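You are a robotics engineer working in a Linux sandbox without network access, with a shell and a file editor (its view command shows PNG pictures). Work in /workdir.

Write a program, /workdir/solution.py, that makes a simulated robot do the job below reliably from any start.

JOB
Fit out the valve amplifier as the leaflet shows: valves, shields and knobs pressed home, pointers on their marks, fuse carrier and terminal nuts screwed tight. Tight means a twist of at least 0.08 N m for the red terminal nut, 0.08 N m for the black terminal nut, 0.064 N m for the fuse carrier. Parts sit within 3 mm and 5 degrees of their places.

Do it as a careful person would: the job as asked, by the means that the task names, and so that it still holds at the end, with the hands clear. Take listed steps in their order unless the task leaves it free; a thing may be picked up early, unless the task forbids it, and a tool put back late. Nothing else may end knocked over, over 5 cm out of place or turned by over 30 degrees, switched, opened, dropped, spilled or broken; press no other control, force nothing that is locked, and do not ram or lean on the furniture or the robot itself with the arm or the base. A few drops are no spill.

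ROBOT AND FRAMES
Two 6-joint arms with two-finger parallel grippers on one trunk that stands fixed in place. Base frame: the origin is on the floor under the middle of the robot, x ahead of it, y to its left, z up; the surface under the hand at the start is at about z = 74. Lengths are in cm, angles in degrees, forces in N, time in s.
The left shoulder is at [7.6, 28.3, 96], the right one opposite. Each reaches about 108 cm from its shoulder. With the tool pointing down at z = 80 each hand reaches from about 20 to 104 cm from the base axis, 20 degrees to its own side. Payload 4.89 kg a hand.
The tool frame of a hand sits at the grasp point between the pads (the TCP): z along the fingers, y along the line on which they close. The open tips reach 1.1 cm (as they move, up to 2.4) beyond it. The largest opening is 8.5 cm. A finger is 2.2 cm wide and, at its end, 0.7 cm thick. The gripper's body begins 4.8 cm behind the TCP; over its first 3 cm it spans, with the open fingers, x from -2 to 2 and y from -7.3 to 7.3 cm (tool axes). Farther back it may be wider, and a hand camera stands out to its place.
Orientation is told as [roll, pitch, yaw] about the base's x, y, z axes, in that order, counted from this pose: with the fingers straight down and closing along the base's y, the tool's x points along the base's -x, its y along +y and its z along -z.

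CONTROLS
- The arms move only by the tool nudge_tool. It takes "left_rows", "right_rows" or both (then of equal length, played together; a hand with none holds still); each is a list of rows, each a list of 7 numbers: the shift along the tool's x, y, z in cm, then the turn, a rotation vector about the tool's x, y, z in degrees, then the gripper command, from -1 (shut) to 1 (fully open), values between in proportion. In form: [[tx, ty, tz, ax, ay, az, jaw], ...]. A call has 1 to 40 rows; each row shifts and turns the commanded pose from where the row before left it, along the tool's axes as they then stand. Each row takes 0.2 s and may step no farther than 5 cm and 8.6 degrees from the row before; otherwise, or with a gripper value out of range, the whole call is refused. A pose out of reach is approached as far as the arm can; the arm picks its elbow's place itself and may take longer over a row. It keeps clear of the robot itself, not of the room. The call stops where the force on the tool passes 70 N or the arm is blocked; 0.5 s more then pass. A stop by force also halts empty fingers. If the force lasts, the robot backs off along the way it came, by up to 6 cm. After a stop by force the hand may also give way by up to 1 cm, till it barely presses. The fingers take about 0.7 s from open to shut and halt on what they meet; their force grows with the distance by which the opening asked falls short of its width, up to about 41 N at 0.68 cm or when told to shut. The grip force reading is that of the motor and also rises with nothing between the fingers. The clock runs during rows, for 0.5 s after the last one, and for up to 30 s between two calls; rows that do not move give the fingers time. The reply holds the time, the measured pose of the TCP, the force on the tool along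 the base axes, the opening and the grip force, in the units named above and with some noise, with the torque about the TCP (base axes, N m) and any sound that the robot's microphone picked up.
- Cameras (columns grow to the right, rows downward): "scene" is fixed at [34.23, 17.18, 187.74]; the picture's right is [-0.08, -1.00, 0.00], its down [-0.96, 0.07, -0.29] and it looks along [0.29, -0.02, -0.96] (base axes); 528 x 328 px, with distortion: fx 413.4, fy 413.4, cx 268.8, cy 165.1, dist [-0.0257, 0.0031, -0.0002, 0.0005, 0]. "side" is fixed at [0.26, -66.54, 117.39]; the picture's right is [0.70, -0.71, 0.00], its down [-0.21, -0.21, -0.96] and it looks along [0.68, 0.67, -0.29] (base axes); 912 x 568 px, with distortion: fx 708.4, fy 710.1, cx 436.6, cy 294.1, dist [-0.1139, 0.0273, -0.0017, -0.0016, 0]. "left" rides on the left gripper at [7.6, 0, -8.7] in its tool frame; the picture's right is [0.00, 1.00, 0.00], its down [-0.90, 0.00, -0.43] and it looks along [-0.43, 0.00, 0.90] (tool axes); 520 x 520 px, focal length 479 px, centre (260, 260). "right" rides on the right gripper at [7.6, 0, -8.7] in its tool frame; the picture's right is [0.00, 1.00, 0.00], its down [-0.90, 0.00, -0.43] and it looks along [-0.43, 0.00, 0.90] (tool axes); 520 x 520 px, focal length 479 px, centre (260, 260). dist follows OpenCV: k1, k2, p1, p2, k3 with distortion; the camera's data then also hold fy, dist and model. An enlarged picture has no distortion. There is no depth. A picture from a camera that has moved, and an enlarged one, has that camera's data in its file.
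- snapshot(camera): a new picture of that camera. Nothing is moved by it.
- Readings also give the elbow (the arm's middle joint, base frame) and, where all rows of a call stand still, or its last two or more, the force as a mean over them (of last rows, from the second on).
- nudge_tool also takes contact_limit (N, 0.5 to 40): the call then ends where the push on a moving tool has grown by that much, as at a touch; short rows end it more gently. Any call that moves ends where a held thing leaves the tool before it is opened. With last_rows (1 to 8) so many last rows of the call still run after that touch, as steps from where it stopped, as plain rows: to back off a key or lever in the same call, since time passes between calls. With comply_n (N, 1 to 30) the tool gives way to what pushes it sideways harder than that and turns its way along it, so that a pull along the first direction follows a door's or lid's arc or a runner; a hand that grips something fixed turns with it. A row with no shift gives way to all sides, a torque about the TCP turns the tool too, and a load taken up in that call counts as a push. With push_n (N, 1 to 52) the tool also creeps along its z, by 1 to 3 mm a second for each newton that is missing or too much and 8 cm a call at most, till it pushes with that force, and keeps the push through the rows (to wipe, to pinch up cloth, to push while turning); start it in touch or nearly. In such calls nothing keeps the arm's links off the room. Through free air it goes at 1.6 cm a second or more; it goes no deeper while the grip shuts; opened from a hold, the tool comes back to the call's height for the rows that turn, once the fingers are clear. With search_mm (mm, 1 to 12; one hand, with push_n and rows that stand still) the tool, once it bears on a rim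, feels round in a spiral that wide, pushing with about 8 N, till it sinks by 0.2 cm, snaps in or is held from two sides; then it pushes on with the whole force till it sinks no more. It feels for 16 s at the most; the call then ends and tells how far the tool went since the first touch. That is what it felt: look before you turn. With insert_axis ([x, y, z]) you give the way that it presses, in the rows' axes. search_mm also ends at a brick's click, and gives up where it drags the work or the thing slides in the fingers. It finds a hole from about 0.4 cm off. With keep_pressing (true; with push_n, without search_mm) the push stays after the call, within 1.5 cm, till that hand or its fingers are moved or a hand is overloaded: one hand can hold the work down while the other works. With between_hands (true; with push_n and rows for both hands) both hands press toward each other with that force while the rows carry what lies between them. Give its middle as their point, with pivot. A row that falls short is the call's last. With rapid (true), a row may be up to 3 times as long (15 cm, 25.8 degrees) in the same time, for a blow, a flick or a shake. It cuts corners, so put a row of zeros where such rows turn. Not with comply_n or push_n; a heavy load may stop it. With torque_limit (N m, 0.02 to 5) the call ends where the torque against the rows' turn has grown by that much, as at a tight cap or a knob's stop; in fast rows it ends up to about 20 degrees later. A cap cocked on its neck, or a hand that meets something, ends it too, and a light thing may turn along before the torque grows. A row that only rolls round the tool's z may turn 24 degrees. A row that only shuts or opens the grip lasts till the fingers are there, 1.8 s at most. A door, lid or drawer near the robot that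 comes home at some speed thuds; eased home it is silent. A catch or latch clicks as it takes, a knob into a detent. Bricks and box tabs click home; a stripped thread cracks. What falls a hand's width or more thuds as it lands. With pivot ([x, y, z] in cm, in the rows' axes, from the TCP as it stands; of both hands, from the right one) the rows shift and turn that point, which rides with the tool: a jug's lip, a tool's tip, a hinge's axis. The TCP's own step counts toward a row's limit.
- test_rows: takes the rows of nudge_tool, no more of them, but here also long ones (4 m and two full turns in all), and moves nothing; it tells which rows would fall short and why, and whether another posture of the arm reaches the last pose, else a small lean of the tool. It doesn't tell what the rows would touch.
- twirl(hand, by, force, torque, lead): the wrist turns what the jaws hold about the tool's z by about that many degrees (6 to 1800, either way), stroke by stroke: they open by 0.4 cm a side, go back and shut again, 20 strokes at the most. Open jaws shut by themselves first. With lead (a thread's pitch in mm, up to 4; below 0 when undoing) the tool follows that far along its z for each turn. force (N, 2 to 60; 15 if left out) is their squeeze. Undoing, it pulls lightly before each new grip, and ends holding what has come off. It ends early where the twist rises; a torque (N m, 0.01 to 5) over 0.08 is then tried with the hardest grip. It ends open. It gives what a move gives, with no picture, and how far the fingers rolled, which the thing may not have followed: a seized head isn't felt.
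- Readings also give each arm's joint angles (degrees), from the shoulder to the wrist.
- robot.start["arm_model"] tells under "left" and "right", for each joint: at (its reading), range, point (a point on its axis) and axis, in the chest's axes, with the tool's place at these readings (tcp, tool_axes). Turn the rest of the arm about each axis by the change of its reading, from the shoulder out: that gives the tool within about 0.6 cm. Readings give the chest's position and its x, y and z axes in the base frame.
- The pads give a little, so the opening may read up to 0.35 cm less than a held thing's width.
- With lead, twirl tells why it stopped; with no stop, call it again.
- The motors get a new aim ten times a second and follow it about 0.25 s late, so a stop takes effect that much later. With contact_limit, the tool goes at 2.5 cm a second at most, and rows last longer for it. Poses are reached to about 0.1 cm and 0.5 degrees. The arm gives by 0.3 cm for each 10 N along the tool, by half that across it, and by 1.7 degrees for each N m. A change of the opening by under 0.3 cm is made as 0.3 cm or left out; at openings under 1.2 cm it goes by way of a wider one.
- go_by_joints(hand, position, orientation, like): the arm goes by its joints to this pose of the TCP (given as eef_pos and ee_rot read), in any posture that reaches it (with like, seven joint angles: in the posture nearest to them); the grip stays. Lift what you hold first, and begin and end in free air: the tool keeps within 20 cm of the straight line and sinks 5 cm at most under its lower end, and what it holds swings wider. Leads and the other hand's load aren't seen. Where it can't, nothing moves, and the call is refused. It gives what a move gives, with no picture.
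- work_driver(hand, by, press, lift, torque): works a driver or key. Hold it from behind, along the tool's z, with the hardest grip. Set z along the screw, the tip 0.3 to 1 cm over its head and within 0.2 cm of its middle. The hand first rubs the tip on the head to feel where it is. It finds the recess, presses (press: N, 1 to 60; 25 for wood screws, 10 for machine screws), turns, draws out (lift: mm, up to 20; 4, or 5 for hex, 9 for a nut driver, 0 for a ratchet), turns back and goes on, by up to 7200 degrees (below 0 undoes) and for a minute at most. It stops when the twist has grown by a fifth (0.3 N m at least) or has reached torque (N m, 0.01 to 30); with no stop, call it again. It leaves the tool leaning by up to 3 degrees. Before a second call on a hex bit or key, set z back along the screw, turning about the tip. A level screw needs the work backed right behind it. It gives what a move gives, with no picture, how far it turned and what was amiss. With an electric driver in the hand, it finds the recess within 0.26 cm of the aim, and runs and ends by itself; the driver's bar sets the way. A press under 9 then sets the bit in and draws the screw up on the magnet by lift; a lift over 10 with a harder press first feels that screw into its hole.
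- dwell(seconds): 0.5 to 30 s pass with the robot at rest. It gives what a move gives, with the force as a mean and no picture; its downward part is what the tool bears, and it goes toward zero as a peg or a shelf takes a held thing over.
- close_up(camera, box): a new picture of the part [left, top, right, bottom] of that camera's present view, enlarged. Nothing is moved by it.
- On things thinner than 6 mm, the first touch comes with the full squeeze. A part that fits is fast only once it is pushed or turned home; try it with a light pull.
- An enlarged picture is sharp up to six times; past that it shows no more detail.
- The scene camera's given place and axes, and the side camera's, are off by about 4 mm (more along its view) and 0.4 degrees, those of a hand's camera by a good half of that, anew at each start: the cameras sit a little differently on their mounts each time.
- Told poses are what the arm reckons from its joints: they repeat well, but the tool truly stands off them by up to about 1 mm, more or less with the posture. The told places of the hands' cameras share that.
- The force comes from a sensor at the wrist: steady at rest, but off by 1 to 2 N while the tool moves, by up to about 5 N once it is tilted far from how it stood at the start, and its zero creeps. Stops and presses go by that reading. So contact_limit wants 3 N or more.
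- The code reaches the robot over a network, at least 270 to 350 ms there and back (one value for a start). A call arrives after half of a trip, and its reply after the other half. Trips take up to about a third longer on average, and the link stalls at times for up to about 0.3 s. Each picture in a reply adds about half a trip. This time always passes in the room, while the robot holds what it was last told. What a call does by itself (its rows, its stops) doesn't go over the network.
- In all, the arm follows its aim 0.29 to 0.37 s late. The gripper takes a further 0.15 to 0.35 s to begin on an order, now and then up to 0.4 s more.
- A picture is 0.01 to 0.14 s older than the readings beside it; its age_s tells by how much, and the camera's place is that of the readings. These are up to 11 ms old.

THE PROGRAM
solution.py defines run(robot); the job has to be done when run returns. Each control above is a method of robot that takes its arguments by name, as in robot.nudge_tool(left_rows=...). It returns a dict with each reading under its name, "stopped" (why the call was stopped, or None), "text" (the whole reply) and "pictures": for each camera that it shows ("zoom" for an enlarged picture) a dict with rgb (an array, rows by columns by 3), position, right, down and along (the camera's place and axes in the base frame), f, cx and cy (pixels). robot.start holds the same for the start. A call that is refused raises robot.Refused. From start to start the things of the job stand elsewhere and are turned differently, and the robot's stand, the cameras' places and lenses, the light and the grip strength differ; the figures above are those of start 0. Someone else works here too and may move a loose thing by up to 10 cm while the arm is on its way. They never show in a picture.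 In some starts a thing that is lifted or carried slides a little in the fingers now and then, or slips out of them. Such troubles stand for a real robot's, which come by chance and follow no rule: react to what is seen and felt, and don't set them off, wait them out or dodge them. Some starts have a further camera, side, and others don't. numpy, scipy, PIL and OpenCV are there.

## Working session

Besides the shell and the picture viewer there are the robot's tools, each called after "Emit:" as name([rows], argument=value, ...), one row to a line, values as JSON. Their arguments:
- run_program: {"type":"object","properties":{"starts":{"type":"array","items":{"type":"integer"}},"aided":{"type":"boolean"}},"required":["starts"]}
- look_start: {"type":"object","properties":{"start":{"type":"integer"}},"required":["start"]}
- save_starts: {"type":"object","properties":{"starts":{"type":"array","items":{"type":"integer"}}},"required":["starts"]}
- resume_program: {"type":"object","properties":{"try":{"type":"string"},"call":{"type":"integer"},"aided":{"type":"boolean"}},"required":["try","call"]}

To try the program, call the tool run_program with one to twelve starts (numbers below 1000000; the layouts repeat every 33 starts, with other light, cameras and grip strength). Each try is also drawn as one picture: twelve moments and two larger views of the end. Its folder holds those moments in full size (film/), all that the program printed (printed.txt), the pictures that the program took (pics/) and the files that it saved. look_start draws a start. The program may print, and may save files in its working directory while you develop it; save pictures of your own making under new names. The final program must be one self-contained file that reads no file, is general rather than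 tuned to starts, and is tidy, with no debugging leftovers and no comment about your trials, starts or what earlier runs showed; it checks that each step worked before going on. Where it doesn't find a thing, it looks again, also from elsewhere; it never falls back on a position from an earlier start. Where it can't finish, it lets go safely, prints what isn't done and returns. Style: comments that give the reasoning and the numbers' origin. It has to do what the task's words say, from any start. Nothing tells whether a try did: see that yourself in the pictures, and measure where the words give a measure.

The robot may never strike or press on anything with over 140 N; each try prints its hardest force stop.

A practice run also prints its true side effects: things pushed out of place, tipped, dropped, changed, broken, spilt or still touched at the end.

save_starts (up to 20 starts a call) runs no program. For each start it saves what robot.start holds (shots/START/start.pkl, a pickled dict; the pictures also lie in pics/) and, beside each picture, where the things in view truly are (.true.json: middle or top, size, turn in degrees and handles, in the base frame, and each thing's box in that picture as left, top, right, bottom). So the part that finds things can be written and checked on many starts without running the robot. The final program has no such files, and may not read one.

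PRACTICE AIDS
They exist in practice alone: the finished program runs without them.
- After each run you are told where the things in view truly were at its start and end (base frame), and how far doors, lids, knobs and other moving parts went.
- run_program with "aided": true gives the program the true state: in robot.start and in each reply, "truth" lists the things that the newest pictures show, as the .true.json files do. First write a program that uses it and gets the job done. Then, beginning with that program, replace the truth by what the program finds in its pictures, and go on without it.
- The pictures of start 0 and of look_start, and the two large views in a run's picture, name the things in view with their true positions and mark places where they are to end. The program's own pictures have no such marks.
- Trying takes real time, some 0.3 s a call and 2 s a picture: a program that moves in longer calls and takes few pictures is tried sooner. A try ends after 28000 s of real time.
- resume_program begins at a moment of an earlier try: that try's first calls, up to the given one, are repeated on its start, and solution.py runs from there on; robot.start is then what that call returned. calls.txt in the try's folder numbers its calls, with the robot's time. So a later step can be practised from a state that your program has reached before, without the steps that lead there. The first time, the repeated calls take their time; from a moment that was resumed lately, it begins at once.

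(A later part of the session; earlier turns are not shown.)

```bash
cd /workdir; cat src/30_shapes.py src/40_bench.py
```

```text
# ----------------------------------------------------------------------------
# What the things look like
# ----------------------------------------------------------------------------

# All parts and their seats are bodies of revolution, described along s, the
# height above their foot. The sizes are measured in enlarged pictures.
Section = namedtuple("Section", "s0 s1 r0 r1 material")
TINTS = ["grey", "dark", "dim", "steel", "red", "brown", "wood", "strange"]


class Shape:
    """A stack of sections, and the circles (s, r) that show as edges on it.
    Through a valve's glass show its dim anode and the mirror inside its dome."""

    def __init__(self, name, sections, circles, within=()):
        self.name = name
        self.sections = [Section(*a) for a in sections]
        pieces = self.sections + [Section(*a) for a in within]
        self.opaque = [a for a in pieces if a.material not in ("glass", "dome", "pins")]
        self.length = self.sections[-1].s1
        self.radius = max(max(a.r0, a.r1) for a in self.sections)
        self.large, self.stubby = self.length > 6, self.length < 2
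        # Edge samples, about 0.45 cm apart: s, r, and the angle round the axis
        # (circles) or the slope and the side (flanks).
        self.circle_points = np.array([
            (s, r, a) for s, r in circles
            for a in np.linspace(-np.pi, np.pi, 4 * max(3, round(3.5 * r)), endpoint=False)])
        self.flank_points = np.array([
            (s0 + k * (s1 - s0), r0 + k * (r1 - r0), (r1 - r0) / (s1 - s0), side)
            for s0, s1, r0, r1, material in pieces if material not in ("pins", "dome", "dim")
            for k in middles(max(2, round((s1 - s0) / 0.45))) for side in (-1, 1)])
        # Points well inside, and the tint that any picture should have there.
        inside = [(0.8 * r0 * heading(90.0 * k + 360 * share) + (s0 + share * (s1 - s0)) * UP,
                   TINTS.index(material)) for s0, s1, r0, _, material in pieces if material in TINTS
                  for share in middles(max(2, round((s1 - s0) / 0.7))) for k in range(4)]
        self.inside, self.inside_tints = (np.array([a[k] for a in inside]) for k in (0, 1))

    def radius_at(self, s):
        for s0, s1, r0, r1, _ in self.sections:
            if s <= s1:
                break
        return r0 + (r1 - r0) * np.clip((s - s0) / (s1 - s0), 0, 1)

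    def edges(self, foot, axis, eye):
        """Points on the edges as seen from the eye, their tangents, and which
        of them the shape does not hide itself. Takes stacks of feet and axes."""
        frame = Pose(foot, axes_about(axis, eye - foot))
        away = np.maximum(dot(eye - foot, frame.R[..., 0]), 1e-3)[..., None]
        above = dot(eye - foot, axis)[..., None]

        s, r, a = self.circle_points.T
        circles = (r * np.cos(a), r * np.sin(a), s, -np.sin(a), np.cos(a), 0, True)
        # A flank is where the surface's tangent plane passes through the eye.
        s, r, slope, side = self.flank_points.T
        grazing = (r + slope * (above - s)) / away
        cos = np.clip(grazing, -1, 1)
        sin = side * np.sqrt(1 - cos * cos)
        flanks = (r * cos, r * sin, s, slope * cos, slope * sin, 1, np.abs(grazing) < 1)
        size = foot.shape[:-1] + (len(self.circle_points),)
        x, y, z, tx, ty, tz, seen = (
            np.concatenate([np.broadcast_to(a, size), np.broadcast_to(b, cos.shape)], -1)
            for a, b in zip(circles, flanks))

        dx, dz = away - x, above - z
        dz = np.where(np.abs(dz) < 1e-6, 1e-6, dz)
        for s0, s1, r0, r1, _ in self.opaque:
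            a, b = (s0 + 0.01 - z) / dz, (s1 - 0.01 - z) / dz
            enter, leave = np.maximum(np.minimum(a, b), 0), np.maximum(a, b)
            t = np.clip((y * y - x * dx) / (dx * dx + y * y), enter, leave)
            radius = r0 + (r1 - r0) * np.clip((z + t * dz - s0) / (s1 - s0), 0, 1)
            inside = np.hypot(x + t * dx, y - t * y) < radius - 0.02
            seen = seen & ~(inside & (leave > enter))
        back = np.swapaxes(frame.R, -1, -2)
        return place(frame, np.stack([x, y, z], -1)), np.stack([tx, ty, tz], -1) @ back, seen


def middles(count):
    return (np.arange(count) + 0.5) / count


POWER_SOCKET = Shape("socket", [(0, 1.2, 1.77, 1.77, "white")], [(1.2, 1.77), (1.2, 0.98)])
SMALL_SOCKET = Shape("socket", [(0, 0.9, 1.19, 1.19, "white")], [(0.9, 1.19), (0.9, 0.56)])
FUSE_HOLDER = Shape("holder", [(0, 2.2, 0.88, 0.88, "dark")], [(0, 0.88), (2.2, 0.88), (2.2, 0.29)])
POST = Shape("post", [(0, 0.75, 0.97, 0.97, "dark"), (0.75, 2.2, 0.2, 0.2, "steel")],
             [(0, 0.97), (0.75, 0.97), (2.2, 0.2)])
SHAFT = Shape("shaft", [(0, 0.3, 0.5, 0.5, "steel"), (0.3, 1.35, 0.3, 0.3, "steel"),
                        (1.35, 1.6, 0.3, 0.08, "steel")], [(1.6, 0.08)])

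POWER_VALVE = Shape(
    "power valve",
    [(0, 1.1, 0.95, 0.95, "pins"), (1.1, 3.35, 1.63, 1.63, "dark"), (3.35, 8.6, 1.45, 1.45, "glass"),
     (8.6, 9.3, 1.45, 1.05, "dome"), (9.3, 9.7, 1.05, 0.3, "dome")],
    [(1.1, 1.63), (3.35, 1.63), (3.98, 1.16), (7.62, 1.16), (8.6, 1.34)],
    [(4.1, 7.5, 0.55, 0.55, "dim"), (8.6, 9.2, 1.34, 0.98, "mirror")])
RECTIFIER = Shape(
    "rectifier valve",
    [(0, 1.1, 0.95, 0.95, "pins"), (1.1, 3.35, 1.63, 1.63, "brown"), (3.35, 6.97, 1.44, 2.09, "glass"),
     (6.97, 8.93, 2.09, 1.5, "glass"), (8.93, 9.9, 1.5, 1.5, "glass"), (9.9, 10.9, 1.5, 0.6, "dome")],
    [(1.1, 1.63), (3.35, 1.63), (3.98, 1.2), (8.52, 1.2), (9.79, 1.39)],
    [(4.1, 8.4, 0.55, 0.55, "dim"), (9.8, 10.4, 1.39, 0.92, "mirror")])
SMALL_VALVE = Shape(
    "small valve",
    [(0, 0.7, 0.55, 0.55, "pins"), (0.7, 4.5, 1.05, 1.05, "glass"), (4.5, 5.4, 1.05, 0.4, "dome")],
    [(1.0, 1.04), (1.39, 0.85), (4.3, 0.88), (5.4, 0.36)],
    [(1.5, 4.0, 0.45, 0.45, "dim"), (4.5, 5.4, 0.9, 0.36, "mirror")])
SHIELD_HOLE = 0.58
SHIELD = Shape("valve shield", [(0, 6.2, 1.385, 1.385, "steel")],
               [(0, 1.385), (0, 1.245), (6.2, 1.385), (6.2, SHIELD_HOLE)])
POINTER_HEIGHT, POINTER_HALF_WIDTH = 1.85, 0.1
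KNOB = Shape("pointer knob", [(0, 1.8, 1.235, 1.235, "dark")], [(0, 1.235), (1.77, 1.195)])
RED_NUT, BLACK_NUT = (
    Shape(name + " terminal nut", [(0, 0.4, 0.7, 0.7, material), (0.4, 1.5, 0.98, 0.98, material)],
          [(0, 0.7), (0, 0.33), (0.4, 0.98), (1.5, 0.98), (1.5, 0.33)])
    for name, material in (("red", "red"), ("black", "dark")))
FUSE_CARRIER = Shape("fuse carrier", [(0, 2.0, 0.265, 0.265, "steel"), (2.0, 3.4, 0.885, 0.885, "grey")],
                     [(0, 0.265), (2.0, 0.885), (3.4, 0.85)])


@dataclass(eq=False)
class Part:
    """A part and its pose: at its foot, z along it, and x along a knob's pointer."""
    shape: Shape
    pose: Pose
    seat: object = None  # once it stands on it
    fast: bool = False  # once it was heard to snap in, or felt to be tight

    @property
    def axis(self):
        return self.pose.R[:, 2]

    @property
    def middle(self):
        return self.pose.p + self.axis * self.shape.length / 2

    @property
    def top(self):
        return self.pose.p + self.axis * self.shape.length

    def flipped(self):
        return replace(self, pose=Pose(self.top, self.pose.R * [1, -1, -1]))

    def solids(self):
        """Cylinders; a cone is cut into slices that differ by 1.5 mm at most."""
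        solids = []
        for s0, s1, r0, r1, _ in self.shape.sections:
            cuts = np.linspace(0, 1, 2 + min(int(abs(r1 - r0) / 0.15), int((s1 - s0) / 0.6)))
            solids += [cylinder(self.pose, 0, 0, r0 + (a + b) / 2 * (r1 - r0),
                                (s0 + a * (s1 - s0), s0 + b * (s1 - s0))) for a, b in zip(cuts, cuts[1:])]
        return solids

    def spheres(self):
        """Small spheres that line its surface."""
        centres = [(min(r0, r1) - 0.25) * heading(a) + s * UP for s0, s1, r0, r1, _ in self.shape.sections
                   for s in np.linspace(s0 + 0.2, s1 - 0.2, 2 + int((s1 - s0) / 1.5))
                   for a in middles(6) * 360]
        return place(self.pose, np.array(centres)), np.full(len(centres), 0.25)
# ----------------------------------------------------------------------------
# The bench
# ----------------------------------------------------------------------------

# The table, the board with its racks and the chassis keep their places towards
# each other. They are given in the bench frame: its origin is on the table under
# the middle of the chassis, and x runs from the front of the chassis to its rear.
# The sizes are measured in the hand cameras' pictures.
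TABLE_HEIGHT = 74.0
MAT, DECK = 0.8, 6.0
TABLE = ((-48, 36), (-61.5, 61.5), (-5, 0))
BOARD = ((-20.5, 12.5), (-41, 41), (0, MAT))
GREEN_MAT = ((-20, 12), (-40.5, 40.5), (0, MAT + 0.01))
RACKS = [((3.5, 8.5), (20, 40), (MAT, 2.2)), ((3.5, 8.5), (-35, -22), (MAT, 2.2)),
         ((-5.8, -2.2), (23.5, 36), (MAT, 3.0)), ((-5.8, -2.2), (-27.5, -22.5), (MAT, 3.0))]
# The holes in the racks: x, y, the height of the rim, and the radius.
RACK_HOLES = np.array([(6, y, 2.2, 1.07) for y in (23, 30, 37, -25, -32)]
                      + [(-4, 33.5, 3.0, 0.65), (-4, -25, 3.0, 0.65), (-4, 25.5, 3.0, 0.35)])
CHASSIS = ((-10, 10), (-17, 17), (MAT, DECK))
CREAM_DECK = ((-9.8, 9.8), (-15.5, 15.5), (MAT, DECK + 0.01))
TRANSFORMERS = [((3.3, 9.3), (-1.4, 6), (DECK, 12.2)), ((3.3, 9.3), (7.5, 15), (DECK, 12.2))]

# The seats on the chassis: what each is and where it stands.
Seat = namedtuple("Seat", "name shape x y")
RED_POST = Seat("red post", POST, 6.8, -7.0)
BLACK_POST = Seat("black post", POST, 6.8, -13.0)
HOLDER = Seat("fuse holder", FUSE_HOLDER, -6.8, 14.2)
SHAFTS = [Seat(name + " shaft", SHAFT, -6.6, y)
          for name, y in (("volume", -13.2), ("treble", -7.8), ("bass", -2.4))]
PREAMPS = [Seat(name + " preamp socket", SMALL_SOCKET, -6.8, y)
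           for name, y in (("left", 8.8), ("right", 3.4))]
RECTIFIER_SOCKET = Seat("rectifier socket", POWER_SOCKET, -0.8, 13.0)
POWERS = [Seat(f"power socket {k + 1}", POWER_SOCKET, -0.8, y)
          for k, y in enumerate((6.2, 0.2, -5.8, -11.8))]
SEATS = [RED_POST, BLACK_POST, HOLDER, RECTIFIER_SOCKET] + SHAFTS + PREAMPS + POWERS

# The leaflet's steps. For each kind of part: the heights of its foot over the deck
# where it first meets its seat and where it is home. For a threaded one also how far
# the thread draws it down, and the twist to give it: half as much again as the job
# asks for, since the wrist's reading is off by about 0.02 N m.
Step = namedtuple("Step", "shape seats rim home thread torque", defaults=[0, None])
STEPS = [Step(RED_NUT, [RED_POST], 2.2, 0.8, 0.65, 0.12),
         Step(BLACK_NUT, [BLACK_POST], 2.2, 0.8, 0.65, 0.12),
         Step(FUSE_CARRIER, [HOLDER], 2.2, 0.2, 0.3, 0.096),
         Step(KNOB, SHAFTS, 1.6, 0.3),
         Step(SMALL_VALVE, PREAMPS, 0.9, 0.2),
         Step(SHIELD, PREAMPS, 5.6, 0.05),
         Step(RECTIFIER, [RECTIFIER_SOCKET], 1.2, 0.1),
         Step(POWER_VALVE, POWERS, 1.2, 0.1)]
THREAD_PITCH = 1.0  # in mm
# The job allows 0.3 cm and 5 degrees; the rest is left for the error of measuring.
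HOME_TOLERANCE, POINTER_TOLERANCE = 0.25, 3.5
KIT = [step.shape for step in STEPS for _ in step.seats]

# The leaflet is a card stand behind the chassis, whose place varies. Its frame is
# at the middle of the front foot; the printed face leans back over a base sheet.
LEAFLET_HALF_WIDTH, LEAFLET_DEPTH, LEAFLET_SLANT, LEAFLET_LEAN = 20.8, 17.5, 30.5, 27.0

# The robot's shoulder beam and column, in the base frame.
TRUNK = box(Pose(np.zeros(3), np.eye(3)), (-20, 14), (-50, 50), (0, 100))


def within(xy, extent, margin=0.0):
    (x0, x1), (y0, y1), _ = extent
    x, y = xy[..., 0], xy[..., 1]
    return (x > x0 - margin) & (x < x1 + margin) & (y > y0 - margin) & (y < y1 + margin)


def ground_height(xy):
    """The height of what a thing would rest on, in the bench frame."""
    height = np.zeros(xy.shape[:-1])
    for extent in [BOARD, *RACKS, CHASSIS, *TRANSFORMERS]:
        height = np.where(within(xy, extent), extent[2][1], height)
    return height


def level_frame(x, y, z, yaw):
    p = np.stack(np.broadcast_arrays(x, y, z), -1).astype(float)
    return Pose(p, turn(np.asarray(yaw, float)[..., None] * UP))


def leaflet_face(frame):
    """The frame of the printed face: z runs up along it."""
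    return Pose(frame.p, frame.R @ turn(LEAFLET_LEAN * Y))


class Bench:
    """Where the fixed things stand, and what is known of the loose ones."""

    def __init__(self, frame=None):
        self.frame = frame
        self.leaflet = None
        self.cloths = []
        self.parts = []

    def at(self, x, y, z):
        return self.frame.p + np.stack(np.broadcast_arrays(x, y, z), -1) @ self.frame.R.T

    def local(self, points):
        return (points - self.frame.p) @ self.frame.R

    def foot_of(self, seat):
        return self.at(seat.x, seat.y, DECK)

    def home(self, step, seat):
        """The pose of a part that is home. A knob's mark is straight behind its shaft."""
        return Pose(self.at(seat.x, seat.y, DECK + step.home), self.frame.R)

    def pointer_error(self, part):
        """How far a knob must turn, seen from above, to point at its mark."""
        if part.shape is not KNOB:
            return 0.0
        return wrap(bearing(self.frame.R[:, 0]) - bearing(part.pose.R[:, 0]))

    def stands_high(self, part, step):
        return self.local(part.pose.p)[2] > DECK + step.home + HOME_TOLERANCE

    def flaw(self, part, step):
        """What is still wrong with a part on its seat, or None."""
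        if abs(self.pointer_error(part)) > POINTER_TOLERANCE:
            return "points beside its mark"
        if not part.fast:
            return "is not tight" if step.thread else "has not snapped in"
        return "stands too high" if self.stands_high(part, step) else None

    def on_seat(self, step, seat):
        return next((a for a in self.parts if a.shape is step.shape and a.seat is seat), None)

    def loose(self, shape=None):
        return [a for a in self.parts if a.seat is None and shape in (None, a.shape)]

    def missing(self):
        """The shapes of the parts whose places are not known."""
        shapes = list(KIT)
        for part in self.parts:
            shapes.remove(part.shape)
        return shapes

    def furniture(self):
        solids = [box(self.frame, *extent, material) for material, extents in (
            ("wood", [TABLE, BOARD, *RACKS]), ("mat", [GREEN_MAT]), (None, [CHASSIS, *TRANSFORMERS]),
            ("deck", [CREAM_DECK])) for extent in extents]
        if self.leaflet is None:
            # Not measured yet: allow for wherever it may stand behind the chassis.
            foot, half_width = Pose(self.at(12.5, 0, 0), self.frame.R), LEAFLET_HALF_WIDTH + 8
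        else:
            foot, half_width = self.leaflet, LEAFLET_HALF_WIDTH + 0.3
        width = (-half_width, half_width)
        return solids + [box(leaflet_face(foot), (-0.3, 3), width, (-1, LEAFLET_SLANT + 0.5)),
                         box(foot, (0, LEAFLET_DEPTH + 0.5), width, (0, 0.2))]

    def obstacles(self, but=()):
        """Everything solid on the bench, but for some seats and parts."""
        solids = self.furniture() + [TRUNK]
        for seat in SEATS:
            if seat not in but:
                solids += [cylinder(self.frame, seat.x, seat.y, a.r0, (DECK + a.s0, DECK + a.s1))
                           for a in seat.shape.sections]
        for part in self.parts:
            if part not in but:
                solids += part.solids()
        return solids
```

```bash
cd /workdir; cat src/50_views.py src/55_colours.py src/60_finding.py
```

```text
# ----------------------------------------------------------------------------
# Pictures
# ----------------------------------------------------------------------------

RANDOM = np.random.default_rng(0)
GROUNDS = [None, "wood", "mat", "deck"]
IDENTITY = Pose(np.zeros(3), np.eye(3))


class View:
    """A picture and its camera. Colours are kept as logarithms, so that light,
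    shade and the camera's colour cast only add to them."""

    def __init__(self, picture, source, mount=IDENTITY):
        self.source, self.blockers = source, []
        self.f = picture["f"]
        self.centre = np.array([picture["cx"], picture["cy"]]) - 0.5
        rgb = np.asarray(picture["rgb"], np.float32)
        if "dist" in picture:
            lens = np.array([[self.f, 0, self.centre[0]], [0, picture["fy"], self.centre[1]], [0, 0, 1]])
            ideal = lens.copy()
            ideal[1, 1] = self.f
            rgb = cv2.undistort(rgb, lens, np.array(picture["dist"], float), None, ideal)
        self.size = np.array(rgb.shape[1::-1])
        # The offset keeps the grain of near-black pixels from counting as contrast.
        self.colour = np.log(cv2.GaussianBlur(rgb, (0, 0), 0.9) + 10)
        axes = np.array([picture["right"], picture["down"], picture["along"]], float).T
        self.told = Pose(np.array(picture["position"], float), Rotation.from_matrix(axes).as_matrix())
        self.camera = compose(self.told, mount)
        # For a hand's camera: the tool's pose by the camera's data, and by the arm's reading.
        self.tool = self.reading = compose(self.told, inverse(CAMERA))

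    def aim(self, pose):
        """A pose seen in the picture, as the arm's readings would tell it."""
        return compose(compose(self.reading, inverse(self.tool)), pose)

    def project(self, points):
        """Pixels, and depths along the camera's axis."""
        q = (points - self.camera.p) @ self.camera.R
        depth = np.maximum(q[..., 2], 0.1)
        return self.centre + q[..., :2] * (self.f / depth)[..., None], depth

    def frames(self, pixels, margin=2):
        return (np.abs(pixels - (self.size - 1) / 2) < (self.size - 1) / 2 - margin).all(-1)

    def expect(self, solids):
        """Works out, for every other pixel, how far off the first of these solids
        (or of the robot's own parts) is, and what it is made of."""
        u, v = np.meshgrid(*(np.arange(0, a, 2) for a in self.size))
        rays = np.dstack([(np.dstack([u, v]) - self.centre) / self.f, np.ones(u.shape)]) @ self.camera.R.T
        self.depth = np.full(u.shape, np.inf)
        self.ground = np.zeros(u.shape, int)
        for solid in self.blockers + solids:
            pixels, depth = self.project(solid.corners())
            if depth.max() > 0.1:
                (u0, v0), (u1, v1) = np.clip([pixels.min(0) / 2, pixels.max(0) / 2 + 2], 0, 999).astype(int)
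                part = np.s_[v0:v1, u0:u1] if depth.min() > 0.1 else np.s_[:, :]
                entry = solid.entry(self.camera.p, rays[part])
                self.ground[part][entry < self.depth[part]] = GROUNDS.index(solid.material)
                self.depth[part] = np.minimum(self.depth[part], entry)

    def shows(self, points):
        """Which points are in the picture and not behind what is expected there."""
        pixels, depth = self.project(points)
        u, v = np.moveaxis(np.clip(pixels / 2 + 0.5, 0, self.size // 2 - 1).astype(int), -1, 0)
        return self.frames(pixels) & (depth < self.depth[v, u] + 0.6)

    def across(self, pixels, tangents):
        """The unit normals, in the picture, of edges with these tangents."""
        t = tangents @ self.camera.R
        along = t[..., :2] - (pixels - self.centre) * (t[..., 2:] / self.f)
        return unit(np.stack([along[..., 1], -along[..., 0]], -1))


def sample(image, pixels):
    """The image at these pixels, interpolated."""
    count, width = pixels[..., 0].size, 1024
    flat = np.zeros((count + width - count % width, 2), np.float32)
    flat[:count] = pixels.reshape(-1, 2)
    values = cv2.remap(image, flat.reshape(-1, width, 2), None, cv2.INTER_LINEAR,
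                       borderMode=cv2.BORDER_REPLICATE)
    return values.reshape(len(flat), -1)[:count].reshape(pixels.shape[:-1] + image.shape[2:])


def climb(score, guesses, spread, rounds=6, tries=40):
    """Improves each guess by random steps that shrink; gives guesses and scores."""
    rows = np.arange(len(guesses))
    for k in range(rounds):
        steps = RANDOM.standard_normal((len(guesses), tries, guesses.shape[1]))
        steps[:, 0] = 0
        trials = guesses[:, None] + steps * np.array(spread) * 0.7 ** k
        scores = score(trials.reshape(-1, guesses.shape[1])).reshape(-1, tries)
        guesses, best = trials[rows, scores.argmax(1)], scores.max(1)
    return guesses, best


def grid(*ranges):
    return np.array(list(itertools.product(*ranges)), float)


def crispness(view, points, tangents, width):
    """For each point, from 0 to 1: is there an edge within `width` cm of it?"""
    pixels, depth = view.project(points)
    step = view.across(pixels, tangents) * np.maximum(width * view.f / depth, 1.2)[..., None]
    contrast = length(sample(view.colour, pixels + step) - sample(view.colour, pixels - step))
    return contrast / (contrast + 0.2)


Edges = namedtuple("Edges", "points normals offsets strengths pixel")


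def find_edges(view, points, tangents, reach):
    """Looks up to `reach` cm to either side of each expected edge for the real
    one. Gives for each the direction in which it looked, how far along that the
    edge lies, its contrast (0 where there is none) and the size of a pixel."""
    pixels, depth = view.project(points)
    normals = view.across(pixels, tangents)
    pixel = depth / view.f
    span = max(reach / np.median(pixel), 2.5)
    steps = np.arange(-np.ceil(span) - 2, np.ceil(span) + 2.1)
    line = pixels[:, None] + steps[:, None] * normals[:, None]
    # Two lines side by side: their mean has less grain, and their difference
    # tells an edge that runs the wrong way.
    aside = 1.2 * np.stack([normals[:, 1], -normals[:, 0]], -1)[:, None]
    one, other = sample(view.colour, line + aside), sample(view.colour, line - aside)
    both = one + other
    contrast = length(both[:, 2:] - both[:, :-2]) / 4
    askew = length(one - other)[:, 1:-1] / 2.4
    before, here, after = contrast[:, :-2], contrast[:, 1:-1], contrast[:, 2:]
    is_edge = (here > before) & (here >= after) & (askew[:, 1:-1] < 0.7 * here)
    steps = steps[2:-2]
    merit = is_edge * np.sqrt(here) * np.exp(-0.7 * (steps / span) ** 2)
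    best = np.arange(len(points)), merit.argmax(1)
    before, here, after = before[best], here[best], after[best]
    offsets = steps[best[1]] + 0.5 * (after - before) / np.maximum(2 * here - before - after, 1e-6)
    found = is_edge[best] & view.frames(pixels, 4)
    ahead = -dot(normals, pixels - view.centre)[:, None] / view.f
    return Edges(points, np.hstack([normals, ahead]) @ view.camera.R.T,
                 np.where(found, offsets * pixel, 0), np.where(found, here, 0), pixel)


def support(found, tolerance=0.045):
    """The share of the expected edges that are there: clear, and within about a
    pixel plus the tolerance."""
    if not found:
        return 0.0
    offsets, strengths, pixel = (np.concatenate([e[k] for e in found]) for k in (2, 3, 4))
    return float(np.mean(strengths / (strengths + 0.03) * np.exp(-offsets ** 2 / (pixel ** 2 + tolerance ** 2) / 2)))


def slopes(edges, about):
    """How each edge moves with a shift (cm) and a turn (radians) about a point."""
    return np.hstack([edges.normals, np.cross(edges.points - about, edges.normals)])


def moved(pose, twist, about):
    R = turn(np.degrees(twist[3:]))
    return Pose(about + R @ (pose.p - about) + twist[:3], R @ pose.R)


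def robust_step(jacobian, edges, tolerance, drift, leeway):
    """The change of the unknowns that brings the model's edges onto the found
    ones. Edges that stay more than `tolerance` off hardly count. The unknowns
    have drifted so far from what was expected, and have this much leeway."""
    offsets, strengths, pixel = (np.concatenate([e[k] for e in edges]) for k in (2, 3, 4))
    # A clear edge is good to about a pixel, since neighbouring samples err alike.
    trust = (strengths / (strengths + 0.03)) ** 2 / (pixel ** 2 + 0.02 ** 2)
    prior = 1 / np.asarray(leeway, float) ** 2
    step = np.zeros(len(prior))
    for scale in (2.0, 1.4, 1.0, 1.0):
        left = (offsets - jacobian @ step) / (scale * np.maximum(tolerance, pixel))
        weighted = jacobian.T * (trust / (1 + left ** 2) ** 2)
        step = np.linalg.solve(weighted @ jacobian + np.diag(prior), weighted @ offsets - prior * drift)
    return step
# ----------------------------------------------------------------------------
# Colours
# ----------------------------------------------------------------------------

# Brightness, warmth (red over blue) and greenness, all as logarithms, measured in
# the hand cameras' pictures with their cast taken out. Shade only lowers the first.
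GROUND_HUES = np.array([(0, 0, 0), (0, 0.44, 0.03), (-0.57, -0.02, 0.17), (0.08, 0.19, 0)])
# Warmth and greenness of each material, and how far each scatters.
CHROMAS = {"wood": (0.44, 0.03, 0.08, 0.035), "mat": (-0.02, 0.17, 0.06, 0.04),
           "mat's edge": (0.21, 0.1, 0.09, 0.035), "deck": (0.19, 0, 0.05, 0.025),
           "grey": (0.03, -0.035, 0.1, 0.04), "red": (1.06, -0.46, 0.25, 0.1),
           "brown": (0.72, -0.18, 0.17, 0.06)}


def hues(view):
    r, g, b = np.moveaxis(cv2.GaussianBlur(view.colour, (0, 0), 0.8)[::2, ::2], -1, 0)
    return np.dstack([(r + g + b) / 3, r - b, g - (r + b) / 2])


def colour_cast(views):
    """What one camera and the light add to all hues, from the bench's known colours."""
    return np.median(np.vstack([(hues(view) - GROUND_HUES[view.ground])[view.ground > 0][::7]
                                for view in views]), 0)


def classify(view, cast):
    """Gives the view its tints: how much each pixel looks like each of TINTS. A last
    channel tells where that means anything, which is in front of a known ground."""
    light, warmth, greenness = np.moveaxis(hues(view) - cast, -1, 0)
    odds = {name: np.exp(-((warmth - w) / dw) ** 2 / 2 - ((greenness - g) / dg) ** 2 / 2)
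            for name, (w, g, dw, dg) in CHROMAS.items()}
    odds["deck"] *= view.ground == GROUNDS.index("deck")
    odds["strange"] = np.full(light.shape, np.exp(-4.5 ** 2 / 2))
    total = sum(odds.values())
    tints = {name: a / total for name, a in odds.items()}
    tints["dark"] = tints["grey"] * np.clip(0.7 - (light + 0.3) / 0.6, 0.3, 1)
    tints["steel"] = tints["grey"] * np.clip((light + 0.9) / 0.5, 0.1, 1)
    # Glass mirrors what is round it, so an anode may be no more than darker than the ground.
    darker = np.clip((GROUND_HUES[view.ground, 0] - light - 0.25) / 0.4, 0, 0.8)
    tints["dim"] = np.maximum(tints["dark"], darker * (1 - tints["strange"]))
    known = view.ground > 0
    view.tints = np.dstack([tints[name] * known for name in TINTS] + [known]).astype(np.float32)


def tints_at(views, points):
    """The mean tints at these points over the views that show them; the last
    channel is the number of those views."""
    total = np.zeros(points.shape[:-1] + (len(TINTS) + 1,))
    for view in views:
        shown = view.shows(points)
        if shown.any():
            total[shown] += sample(view.tints, view.project(points[shown])[0] / 2)
    total[..., :-1] /= total[..., -1:] + 0.1
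    return total
# ----------------------------------------------------------------------------
# Finding the bench
# ----------------------------------------------------------------------------

def find_board(views):
    """The bench frame to about a centimetre, from the green mat's outline: the
    mat is green but for the chassis and racks, and the table round it is not.
    Gives the frame and a score from 0 to 1."""
    xy = grid(np.arange(-25, 18, 2.1), np.arange(-46, 47, 2.7))
    marks = np.column_stack([xy, ground_height(xy)])
    green = within(xy, GREEN_MAT) & (marks[:, 2] == MAT)
    weights = np.where(green, 1 / green.sum(), -1 / (~green).sum())
    greenness = []
    for view in views:
        r, g, b = np.moveaxis(view.colour, -1, 0)
        greenness.append(np.clip((np.minimum(g - r, g - b) + 0.03) / 0.12, 0, 1))

    def score(guesses):
        x, y, yaw = guesses.T
        points = place(level_frame(x, y, TABLE_HEIGHT, yaw), marks)
        seen = []
        for view, image in zip(views, greenness):
            pixels = view.project(points)[0]
            seen.append(sample(image, pixels) * view.frames(pixels))
        return np.max(seen, 0) @ weights

    guesses = grid(np.arange(50, 106, 5), np.arange(-40, 41, 5), np.arange(-36, 37, 12))
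    guesses = guesses[np.argsort(-score(guesses))[:6]]
    guesses, scores = climb(score, guesses, (2.5, 2.5, 5), rounds=9)
    x, y, yaw = guesses[scores.argmax()]
    return level_frame(x, y, TABLE_HEIGHT, yaw), scores.max()


def find_sockets(bench, views):
    """Corrects the bench frame to a few millimetres by the sockets' dark holes in
    their white rings. Gives the mean contrast between the two."""
    sockets = POWERS + PREAMPS
    circle = heading(middles(8) * 360)
    marks = np.array([[a.x, a.y, DECK + a.shape.length] + share * a.shape.radius * circle
                      for share in (0.25, 0.78) for a in sockets]).reshape(-1, 3)
    for view in views:
        view.expect(bench.furniture())
    shown = [view.shows(place(bench.frame, marks)).reshape(2, -1).all(0) for view in views]

    def score(guesses):
        x, y, yaw = guesses.T
        points = place(level_frame(x, y, TABLE_HEIGHT, yaw), marks)
        total = 0
        for view, seen in zip(views, shown):
            hole, ring = np.split(sample(view.colour[..., 1], view.project(points)[0]), 2, -1)
            total = total + np.clip(ring - hole, -0.5, 0.7) @ seen
        return total / max(np.sum(shown), 40)

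    steps = np.arange(-2.8, 2.9, 0.4)
    guesses = [*bench.frame.p[:2], bearing(bench.frame.R[:, 0])] + grid(steps, steps, (-2, 0, 2))
    guesses, scores = climb(score, guesses[np.argsort(-score(guesses))[:2]], (0.3, 0.3, 1))
    x, y, yaw = guesses[scores.argmax()]
    bench.frame = level_frame(x, y, TABLE_HEIGHT, yaw)
    return scores.max()


def straight_edge(start, end, spacing):
    """Points along a line, and their tangents."""
    start, end = np.array(start, float), np.array(end, float)
    shares = middles(max(3, round(length(end - start) / spacing)))[:, None]
    return start + shares * (end - start), np.tile(unit(end - start), (len(shares), 1))


def board_lines():
    """The outlines of the mat and of the racks' tops, in the bench frame."""
    lines = []
    for (x0, x1), (y0, y1), (_, z) in [GREEN_MAT, *RACKS]:
        corners = [(x0, y0, z), (x1, y0, z), (x1, y1, z), (x0, y1, z)]
        lines += [straight_edge(corners[k - 1], corners[k], 1.5) for k in range(4)]
    return map(np.concatenate, zip(*lines))


def bench_outlines(bench, view, seats, with_board=False):
    """The edges of these seats that the view should show: points and tangents."""
    outlines = [seat.shape.edges(bench.foot_of(seat), bench.frame.R[:, 2], view.camera.p)
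                for seat in seats]
    if with_board:
        points, tangents = board_lines()
        outlines.append((place(bench.frame, points), tangents @ bench.frame.R.T, points[:, 2] > 0))
    points, tangents, seen = map(np.concatenate, zip(*outlines))
    seen &= view.shows(points)
    return points[seen], tangents[seen]


def coarse_shift(view, points, tangents, reach):
    """The shift of the camera across its view that lays the edges best on the picture's."""
    steps = np.linspace(-reach, reach, 15)
    shifts = grid(steps, steps, [0]) @ view.camera.R.T
    return shifts[crispness(view, points - shifts[:, None], tangents, reach / 8).sum(-1).argmax()]


def calibrate(bench, views):
    """Fits the bench frame and the mounts of the hands' cameras together to the
    bench's edges. Seen from several sides they can't stand in for each other.
    Gives the mounts."""
    # The leeways are the data sheet's: the bench, each mount, each posture's own error.
    leeway = [2, 2, 0.3, 1e-4, 1e-4, 0.05] + 2 * ([0.2] * 3 + [0.004] * 3) + [0.05] * 3 * len(views)
    drift = np.zeros(len(leeway))
    for k, view in enumerate(views):
        view.expect(bench.furniture())
        points, tangents = bench_outlines(bench, view, SEATS)
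        if len(points) > 100:
            drift[18 + 3 * k:21 + 3 * k] = coarse_shift(view, points, tangents, 1.1)
    # The board's edges run in close pairs, so they join in only once the fit is near.
    for reach, with_board in ((0.25, False), (0.3, False), (0.25, False), (0.25, True),
                              (0.15, True), (0.1, True), (0.1, True)):
        mounts = {hand: moved(IDENTITY, drift[6 * k + 6:6 * k + 12], np.zeros(3))
                  for k, hand in enumerate(HANDS)}
        found, jacobian = [], []
        for k, view in enumerate(views):
            own, mount = slice(18 + 3 * k, 21 + 3 * k), 6 + 6 * HANDS.index(view.source)
            view.camera = shifted(compose(view.told, mounts[view.source]), drift[own])
            points, tangents = bench_outlines(bench, view, SEATS, with_board)
            if len(points) > (10 if with_board else 100):
                found.append(find_edges(view, points, tangents, reach))
                block = np.zeros((len(points), len(leeway)))
                block[:, :6] = slopes(found[-1], bench.frame.p)
                block[:, mount:mount + 6] = -slopes(found[-1], view.camera.p) @ np.kron(np.eye(2), view.camera.R)
                block[:, own] = -found[-1].normals
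                jacobian.append(block)
        if not found:
            raise Trouble("the chassis is in none of the hands' pictures")
        step = robust_step(np.vstack(jacobian), found, 0.5 * reach, drift, leeway)
        bench.frame = moved(bench.frame, step[:6], bench.frame.p)
        drift += step
    return mounts, support(found)


def find_leaflet(bench, views):
    """The leaflet's frame, from its base sheet's outline: bare wood shows just outside
    it in some view, and in none just inside. The views must expect no leaflet."""
    def outline(grow):
        w = LEAFLET_HALF_WIDTH + grow
        corners = [(LEAFLET_DEPTH - 4, w, 0), (-grow, w, 0), (-grow, -w, 0), (LEAFLET_DEPTH - 4, -w, 0)]
        return np.vstack([a + middles(10)[:, None] * np.subtract(b, a) for a, b in zip(corners, corners[1:])])

    marks = np.array([outline(grow) for grow in (0.3, 1.2, -0.3, -1.2)]).reshape(-1, 3)
    cells = grid(np.arange(8, 34, 0.25), np.arange(-36, 36, 0.25), [0])
    wood = np.max([tints_at([view], bench.at(*cells.T))[:, TINTS.index("wood")] for view in views], 0)
    wood = wood.reshape(104, -1).astype(np.float32)

    def score(guesses):
        x, y, yaw = guesses.T
        points = place(level_frame(x, y, 0, yaw), marks)
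        outside, inside = np.split(sample(wood, (points - cells[0])[..., 1::-1] / 0.25), 2, -1)
        return (outside - inside).mean(-1)

    guesses = grid(np.arange(12, 20), np.arange(-9, 10), np.arange(-9, 10, 3))
    guesses, scores = climb(score, guesses[np.argsort(-score(guesses))[:3]], (0.5, 0.5, 1.5))
    x, y, yaw = guesses[scores.argmax()]
    return compose(bench.frame, level_frame(x, y, 0, yaw)), scores.max()


def find_cloths(bench, views):
    """Heaps of whatever else lies on the table: the space that has a strange colour
    in all views, and slopes no more steeply than a crumpled cloth does."""
    ranges = [np.arange(*TABLE[0]), np.arange(*TABLE[1]), np.arange(0.5, 18)]
    cells = grid(*ranges).reshape(*map(len, ranges), 3)
    low = tints_at(views, bench.at(*np.moveaxis(cells[:, :, 1], -1, 0)))[..., TINTS.index("strange")]
    patches, count = ndimage.label(ndimage.binary_opening(low > 0.5, np.ones((2, 2))))
    heaps = []
    for k in range(1, count + 1):
        patch = ndimage.binary_fill_holes(patches == k)
        if patch.sum() > 20:
            filled = patch[..., None] & (ranges[2] < 1.5 + 1.6 * ndimage.distance_transform_edt(patch)[..., None])
            tints = tints_at(views, bench.at(*cells[filled].T))
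            filled[filled] = (tints[:, TINTS.index("strange")] > 0.5) | (tints[:, -1] < 0.5)
            near = ndimage.find_objects(ndimage.binary_dilation(patch, iterations=8).astype(int))[0]
            heaps.append(Heap(bench.frame, cells[near][0, 0, 0], filled[near]))
    return heaps
```

```bash
cd /workdir; cat src/65_parts.py
```

```text
# ----------------------------------------------------------------------------
# Finding the parts
# ----------------------------------------------------------------------------

LEAST_MERIT, CLOSE_MERIT, SURE_MERIT = 0.25, 0.33, 0.45


def part_edges(part, views, reach):
    found = []
    for view in views:
        points, tangents, seen = part.shape.edges(part.pose.p, part.axis, view.camera.p)
        seen = seen & view.shows(points)
        if seen.sum() > 5:
            found.append(find_edges(view, points[seen], tangents[seen], reach))
    return found


def fitted(part, views, leeway, axes=np.eye(3), reaches=(0.4, 0.3, 0.2, 0.12)):
    """The part moved onto its edges in the views, and their support. It has so much
    leeway along these axes (cm) and about them (radians)."""
    basis, drift = np.kron(np.eye(2), axes), np.zeros(6)
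    for reach in reaches:
        found = part_edges(part, views, reach)
        if not found:
            return part, 0.0
        jacobian = np.vstack([slopes(edges, part.middle) for edges in found]) @ basis
        step = robust_step(jacobian, found, reach / 2, drift, leeway)
        drift += step
        part = replace(part, pose=moved(part.pose, basis @ step, part.middle))
    return part, support(part_edges(part, views, 0.12))


def poses_of(shape, guesses):
    """Poses from rows of: the middle, and the axis at any length."""
    axes = unit(guesses[:, 3:])
    return Pose(guesses[:, :3] - axes * shape.length / 2, axes_about(axes))


def float_height(bench, shape, poses):
    """How far a part so placed is above the ground."""
    s = np.linspace(0, shape.length, 9)
    axis = poses.R[..., 2]
    points = bench.local(poses.p[:, None] + s[:, None] * axis[:, None])
    radii = np.array([shape.radius_at(a) for a in s]) * length(axis[:, None, :2])
    in_hole = (length(points[:, :1, :2] - RACK_HOLES[:, :2]) < 0.4).any(-1) & (axis[:, 2] > 0.97)
    return (points[..., 2] - radii - ground_height(points)).min(-1) + in_hole * shape.sections[0].s1


def likeness(bench, shape, poses, views):
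    """How well the tints agree with a part so placed, 1 at best, less for floating or sinking."""
    tints = tints_at(views, place(poses, shape.inside))
    agree = np.take_along_axis(tints, shape.inside_tints[None, :, None], -1)[..., 0].mean(-1)
    return agree - 0.3 * np.maximum(np.abs(float_height(bench, shape, poses)) - 0.15, 0)


def outline_score(shape, poses, views, width):
    """The share of a part's edges that have an edge of the pictures within `width`."""
    total, count = 0, 3
    for view in views:
        points, tangents, seen = (a[:, ::2] for a in shape.edges(poses.p, poses.R[..., 2], view.camera.p))
        seen = seen & view.shows(points)
        total = total + (crispness(view, points, tangents, width) * seen).sum(-1)
        count = count + seen.sum(-1)
    return total / count


def thinned(points, spacing):
    """The numbers of those points that keep this far from all earlier ones."""
    left, kept = np.arange(len(points)), []
    while len(left):
        kept.append(left[0])
        left = left[length(points[left] - points[left[0]]) > spacing]
    return np.array(kept, int)


def spots(bench, views, around=None, radius=np.inf):
    """Points just above the ground where the tints say that something is."""
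    xy = grid(np.arange(*TABLE[0], 0.4), np.arange(*TABLE[1], 0.4))
    xy = xy[(length(xy[:, None] - RACK_HOLES[:, :2]) > RACK_HOLES[:, 3] + 0.5).all(-1)]
    points = bench.at(*xy.T, ground_height(xy) + 1.1)
    if around is not None:
        points = points[length((points - around)[:, :2]) < radius]
    tints = tints_at(views, points)
    strength = np.maximum(tints[:, [TINTS.index(a) for a in ("grey", "red", "brown")]].sum(-1),
                          0.7 * tints[:, TINTS.index("dim")])
    points = points[np.argsort(-strength)[:min((strength > 0.3).sum(), 5000)]]
    return points[thinned(points, 0.7)]


def resting_guesses(bench, shape, places):
    """For each place, the ways in which a shape can stand there or lie across it."""
    axes = np.vstack([UP, -UP, heading(middles(24) * 360)])
    guesses = np.dstack(np.broadcast_arrays(*places.T[..., None], *axes.T)).reshape(-1, 6)
    guesses[:, 2] -= float_height(bench, shape, poses_of(shape, guesses))
    return guesses.reshape(len(places), len(axes), 6)


def nearest_views(views, point, count):
    """The views that show the point in most detail."""
    return sorted((view for view in views if view.shows(point)),
                  key=lambda view: length(view.camera.p - point) / view.f)[:count]


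def best_fit(bench, shape, guesses, views):
    """The best fit that these guesses lead to, as (merit, part). The best guess that
    stands, the best on its head and a few that lie each get their chance."""
    def score(rows):
        poses = poses_of(shape, rows)
        return outline_score(shape, poses, views, 0.15) + likeness(bench, shape, poses, views)

    guesses = guesses[np.argsort(-score(guesses))]
    lying = guesses[np.abs(guesses[:, 5]) < 0.5]
    guesses = np.vstack([guesses[guesses[:, 5] > 0.5][:1], guesses[guesses[:, 5] < -0.5][:1],
                         lying[thinned(lying[:, 3:], 0.45)[:4]]])
    lies = np.abs(guesses[:, None, 5:]) < 0.5
    spread = np.where(lies, [0.25, 0.25, 0.1, 0.12, 0.12, 0.01 * shape.length], [0.25, 0.25, 0.05, 0, 0, 0])
    guesses, scores = climb(score, guesses, spread, rounds=4, tries=20)
    fits = [fitted(Part(shape, Pose(*pose)), views, [0.5] * 3 + [0.3] * 3, reaches=(0.3, 0.2, 0.12))
            for pose in zip(*poses_of(shape, guesses[scores > scores.max() - 0.3]))]
    return max(((merit(bench, part, views, edges), part) for part, edges in fits), key=lambda a: a[0])


def candidates(bench, shape, views, places, count):
    """The shape fitted at the places whose tints suit it best, as (merit, part)."""
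    guesses = resting_guesses(bench, shape, places)
    scores = likeness(bench, shape, poses_of(shape, guesses.reshape(-1, 6)), views).reshape(len(places), -1)
    rankings = [(np.s_[:], scores.max(1), count)]
    if shape.large:
        # A standing valve shows little of its tints from above, so its outline counts too.
        standing = np.where(scores[:, 0] > 0.3, scores[:, 0], 0)
        if standing.any():
            poses = poses_of(shape, guesses[standing > 0, 0])
            standing[standing > 0] += 3 * outline_score(shape, poses, views, 0.35)
        rankings.append((np.s_[:1], standing, 4))
    found = []
    for ways, ranking, count in rankings:
        order = np.argsort(-ranking)
        for k in order[thinned(places[order], 0.8 + shape.radius)[:count]]:
            if ranking[k] > 0.3:
                near = (length(places - places[k]) < 1.3)[:, None] & (scores[:, ways] > scores[k, ways].max() - 0.5)
                found.append(best_fit(bench, shape, guesses[:, ways][near], nearest_views(views, places[k], 4)))
    return found


def in_racks(bench, shape, views):
    """The shape fitted in each rack hole that is made for it, as (merit, part)."""
    plug, found = shape.sections[0], []
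    for x, y, z, radius in RACK_HOLES:
        part = Part(shape, Pose(bench.at(x, y, z - plug.s1), bench.frame.R))
        if 0 < radius - plug.r0 < 0.2 and plug.s1 < shape.length - 1.2:
            near = nearest_views(views, part.middle, 4)
            part, edges = fitted(part, near, [0.1] * 3 + [0.03] * 3, reaches=(0.25, 0.15))
            found.append((merit(bench, part, near, edges), part))
    return found


def merit(bench, part, views, edges):
    """How sure it is that the part is there. The edges count most."""
    return edges * (0.4 + 0.6 * max(likeness(bench, part.shape, stack([part.pose]), views)[0], 0))


def overlap(part, solids):
    core = np.linspace(part.pose.p, part.top, 12)[1:-1]
    return min(clearance(solids, *part.spheres()), clearance(solids, core, 0.25)) < -0.45


def find_parts(bench, views, wanted, around=None, radius=np.inf):
    """Looks for these shapes wherever no known part lies. Large shapes come first,
    since a small one can pass for a piece of them. Of each size the sure finds come
    first, which leaves fewer places to try for the rest."""
    wanted, found = list(wanted), []
    places = spots(bench, views, around, radius)
    for large, least in itertools.product((True, False), (SURE_MERIT, LEAST_MERIT)):
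        taken = [solid for part in bench.parts + found for solid in part.solids()]
        places = places[clearance(taken, places[:, None], 0) > 0.2]
        options = []
        for shape in dict.fromkeys(a for a in wanted if a.large == large):
            options += in_racks(bench, shape, views)
            if len(places):
                options += candidates(bench, shape, views, places, 4 + 2 * wanted.count(shape))
        for score, part in sorted(options, key=lambda a: -a[0]):
            if score > least and part.shape in wanted and not overlap(part, taken):
                wanted.remove(part.shape)
                found.append(part)
                taken += part.solids()
    return found


def top_views(part, views):
    """The views that show the part's top face at a slant of 20 degrees or more."""
    return [view for view in views if view.shows(part.top) and angle(view.camera.p - part.top, part.axis) < 70]


def read_pointer(knob, views):
    """The knob with its x along its pointer, a bright bar on its top, and how
    clearly that shows, from 0 to 1."""
    rolls = knob.pose.R @ turn(np.arange(0, 360, 4)[:, None] * UP)
    marks = grid(np.linspace(0.25, 1.05, 6), (0, -0.25, 0.25), [POINTER_HEIGHT])
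    contrast = 0
    for view in views:
        pixels = view.project(place(Pose(knob.pose.p, rolls), marks))[0]
        light = sample(view.colour, pixels).mean(-1).reshape(len(rolls), -1, 3)
        contrast = contrast + np.clip((light[..., 0] - light[..., 1:].max(-1)) / 0.4, 0, 1).mean(-1) / len(views)
    R = rolls[contrast.argmax()]
    # The bar's long edges give its direction. Its offset is left free, so that a
    # small error in the knob's place does not pass for a turn.
    marks = grid(np.linspace(0.25, 1.15, 16), (-POINTER_HALF_WIDTH, POINTER_HALF_WIDTH), [POINTER_HEIGHT])
    for _ in range(3):
        turns = []
        for view in views:
            points = place(Pose(knob.pose.p, R), marks)
            edges = find_edges(view, points, np.tile(R[:, 0], (len(marks), 1)), 0.09)
            terms = np.column_stack([marks[:, 0], marks[:, 1] > 0, marks[:, 1] < 0])
            jacobian = dot(edges.normals, R[:, 1])[:, None] * terms
            turns.append(robust_step(jacobian, [edges], 0.03, np.zeros(3), [1, 0.3, 0.3])[0])
        R = R @ turn(np.degrees(np.mean(turns)) * UP)
    return replace(knob, pose=Pose(knob.pose.p, R)), contrast.max()


def top_mark(part, views):
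    """How clearly what marks a knob's or a shield's top shows there; a half if it can't be seen."""
    views = top_views(part, views)
    if not views or part.shape not in (KNOB, SHIELD):
        return 0.5
    if part.shape is KNOB:
        return read_pointer(part, views)[1]
    rim = heading(middles(24) * 360) @ part.pose.R.T
    return support([find_edges(view, part.top + SHIELD_HOLE * rim, np.cross(part.axis, rim), 0.15)
                    for view in views], 0.07)


def measured(bench, part, views):
    """The part as close views show it, and its merit. From afar a stubby part may
    have been taken to lie any way round, and a shield's ends look alike."""
    options = [fitted(part, views, [0.5] * 3 + [0.3] * 3)[0]]
    if not part.shape.large:
        guesses = resting_guesses(bench, part.shape, part.middle[None])[0]
        options.append(best_fit(bench, part.shape, guesses, views)[1])
    rated = []
    for guess in options + [a.flipped() for a in options]:
        guess, edges = fitted(guess, views, [0.3] * 3 + [0.2] * 3, reaches=(0.3, 0.2, 0.12))
        score = merit(bench, guess, views, edges)
        rated.append((score + 0.5 * top_mark(guess, views), score, guess))
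    _, score, part = max(rated, key=lambda a: a[0])
    if angle(part.axis, UP) < 4:
        # It stands on its foot, so it is as upright as the bench is level.
        part = replace(part, pose=swung(part.pose, UP, part.middle))
    if part.shape is KNOB and top_views(part, views):
        part = read_pointer(part, top_views(part, views))[0]
    return part, score


def way_up_is_clear(part, views):
    return part.shape not in (KNOB, SHIELD) or top_mark(part, views) > 0.58


def in_hand(held, view):
    """The held part, in the tool frame, as the hand's camera shows it. The pads keep
    it in their middle plane, but in that it may have slid and turned."""
    shape, tool = held.shape, view.tool

    def posed(slides):
        x, z, pitch = slides.T
        return compose(tool, compose(Pose(np.column_stack([x, 0 * x, z]), turn(pitch[:, None] * Y)), held.pose))

    def score(slides):
        return outline_score(shape, posed(slides), [view], 0.12) - 0.03 * length(slides * [1, 1, 0.1])

    slides = grid(*[np.linspace(-1.5, 1.5, 11)] * 2, np.linspace(-24, 24, 7))
    slides, _ = climb(score, slides[np.argsort(-score(slides))[:4]], (0.15, 0.15, 4), rounds=4, tries=20)
    # One picture tells the distance poorly, so the part counts as where it was
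    # gripped, within a millimetre, unless another place suits clearly better.
    part, edges = fitted(Part(shape, compose(tool, held.pose)), [view],
                         [0.08, 0.08, 0.08, 0.01, 0.04, 0.01], tool.R, (0.2, 0.15, 0.1))
    edges += 0.05
    for pose in zip(*posed(slides)):
        other, its_edges = fitted(Part(shape, Pose(*pose)), [view],
                                  [0.3, 0.08, 0.3, 0.01, 0.15, 0.01], tool.R, (0.2, 0.15, 0.1))
        if its_edges > edges:
            part, edges = other, its_edges
    if edges < LEAST_MERIT:
        raise Trouble(f"the {shape.name} can't be made out between the fingers")
    if shape is KNOB:
        part = read_pointer(part, [view])[0]
    return Part(shape, compose(inverse(tool), part.pose))


def seen_on_seat(bench, step, seat, views):
    """The step's part as the views show it on this seat, or None. From above its height
    shows poorly, so it counts as home unless another height suits clearly better."""
    home = bench.home(step, seat)
    part, edges = fitted(Part(step.shape, home), views, [0.05, 0.05, 0.08, 0.02, 0.02, 0.01],
                         reaches=(0.15, 0.1))
    best = edges + 0.05
    for height in np.arange(0.25, step.rim - step.home + 0.2, 0.25):
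        other, its_edges = fitted(Part(step.shape, shifted(home, height * UP)), views,
                                  [0.05, 0.05, 0.2, 0.02, 0.02, 0.01], reaches=(0.2, 0.15, 0.1))
        if its_edges > best:
            part, edges, best = other, its_edges, its_edges
    if edges < SURE_MERIT:
        return None
    if step.shape is KNOB and top_views(part, views):
        part = read_pointer(part, top_views(part, views))[0]
    return part
```

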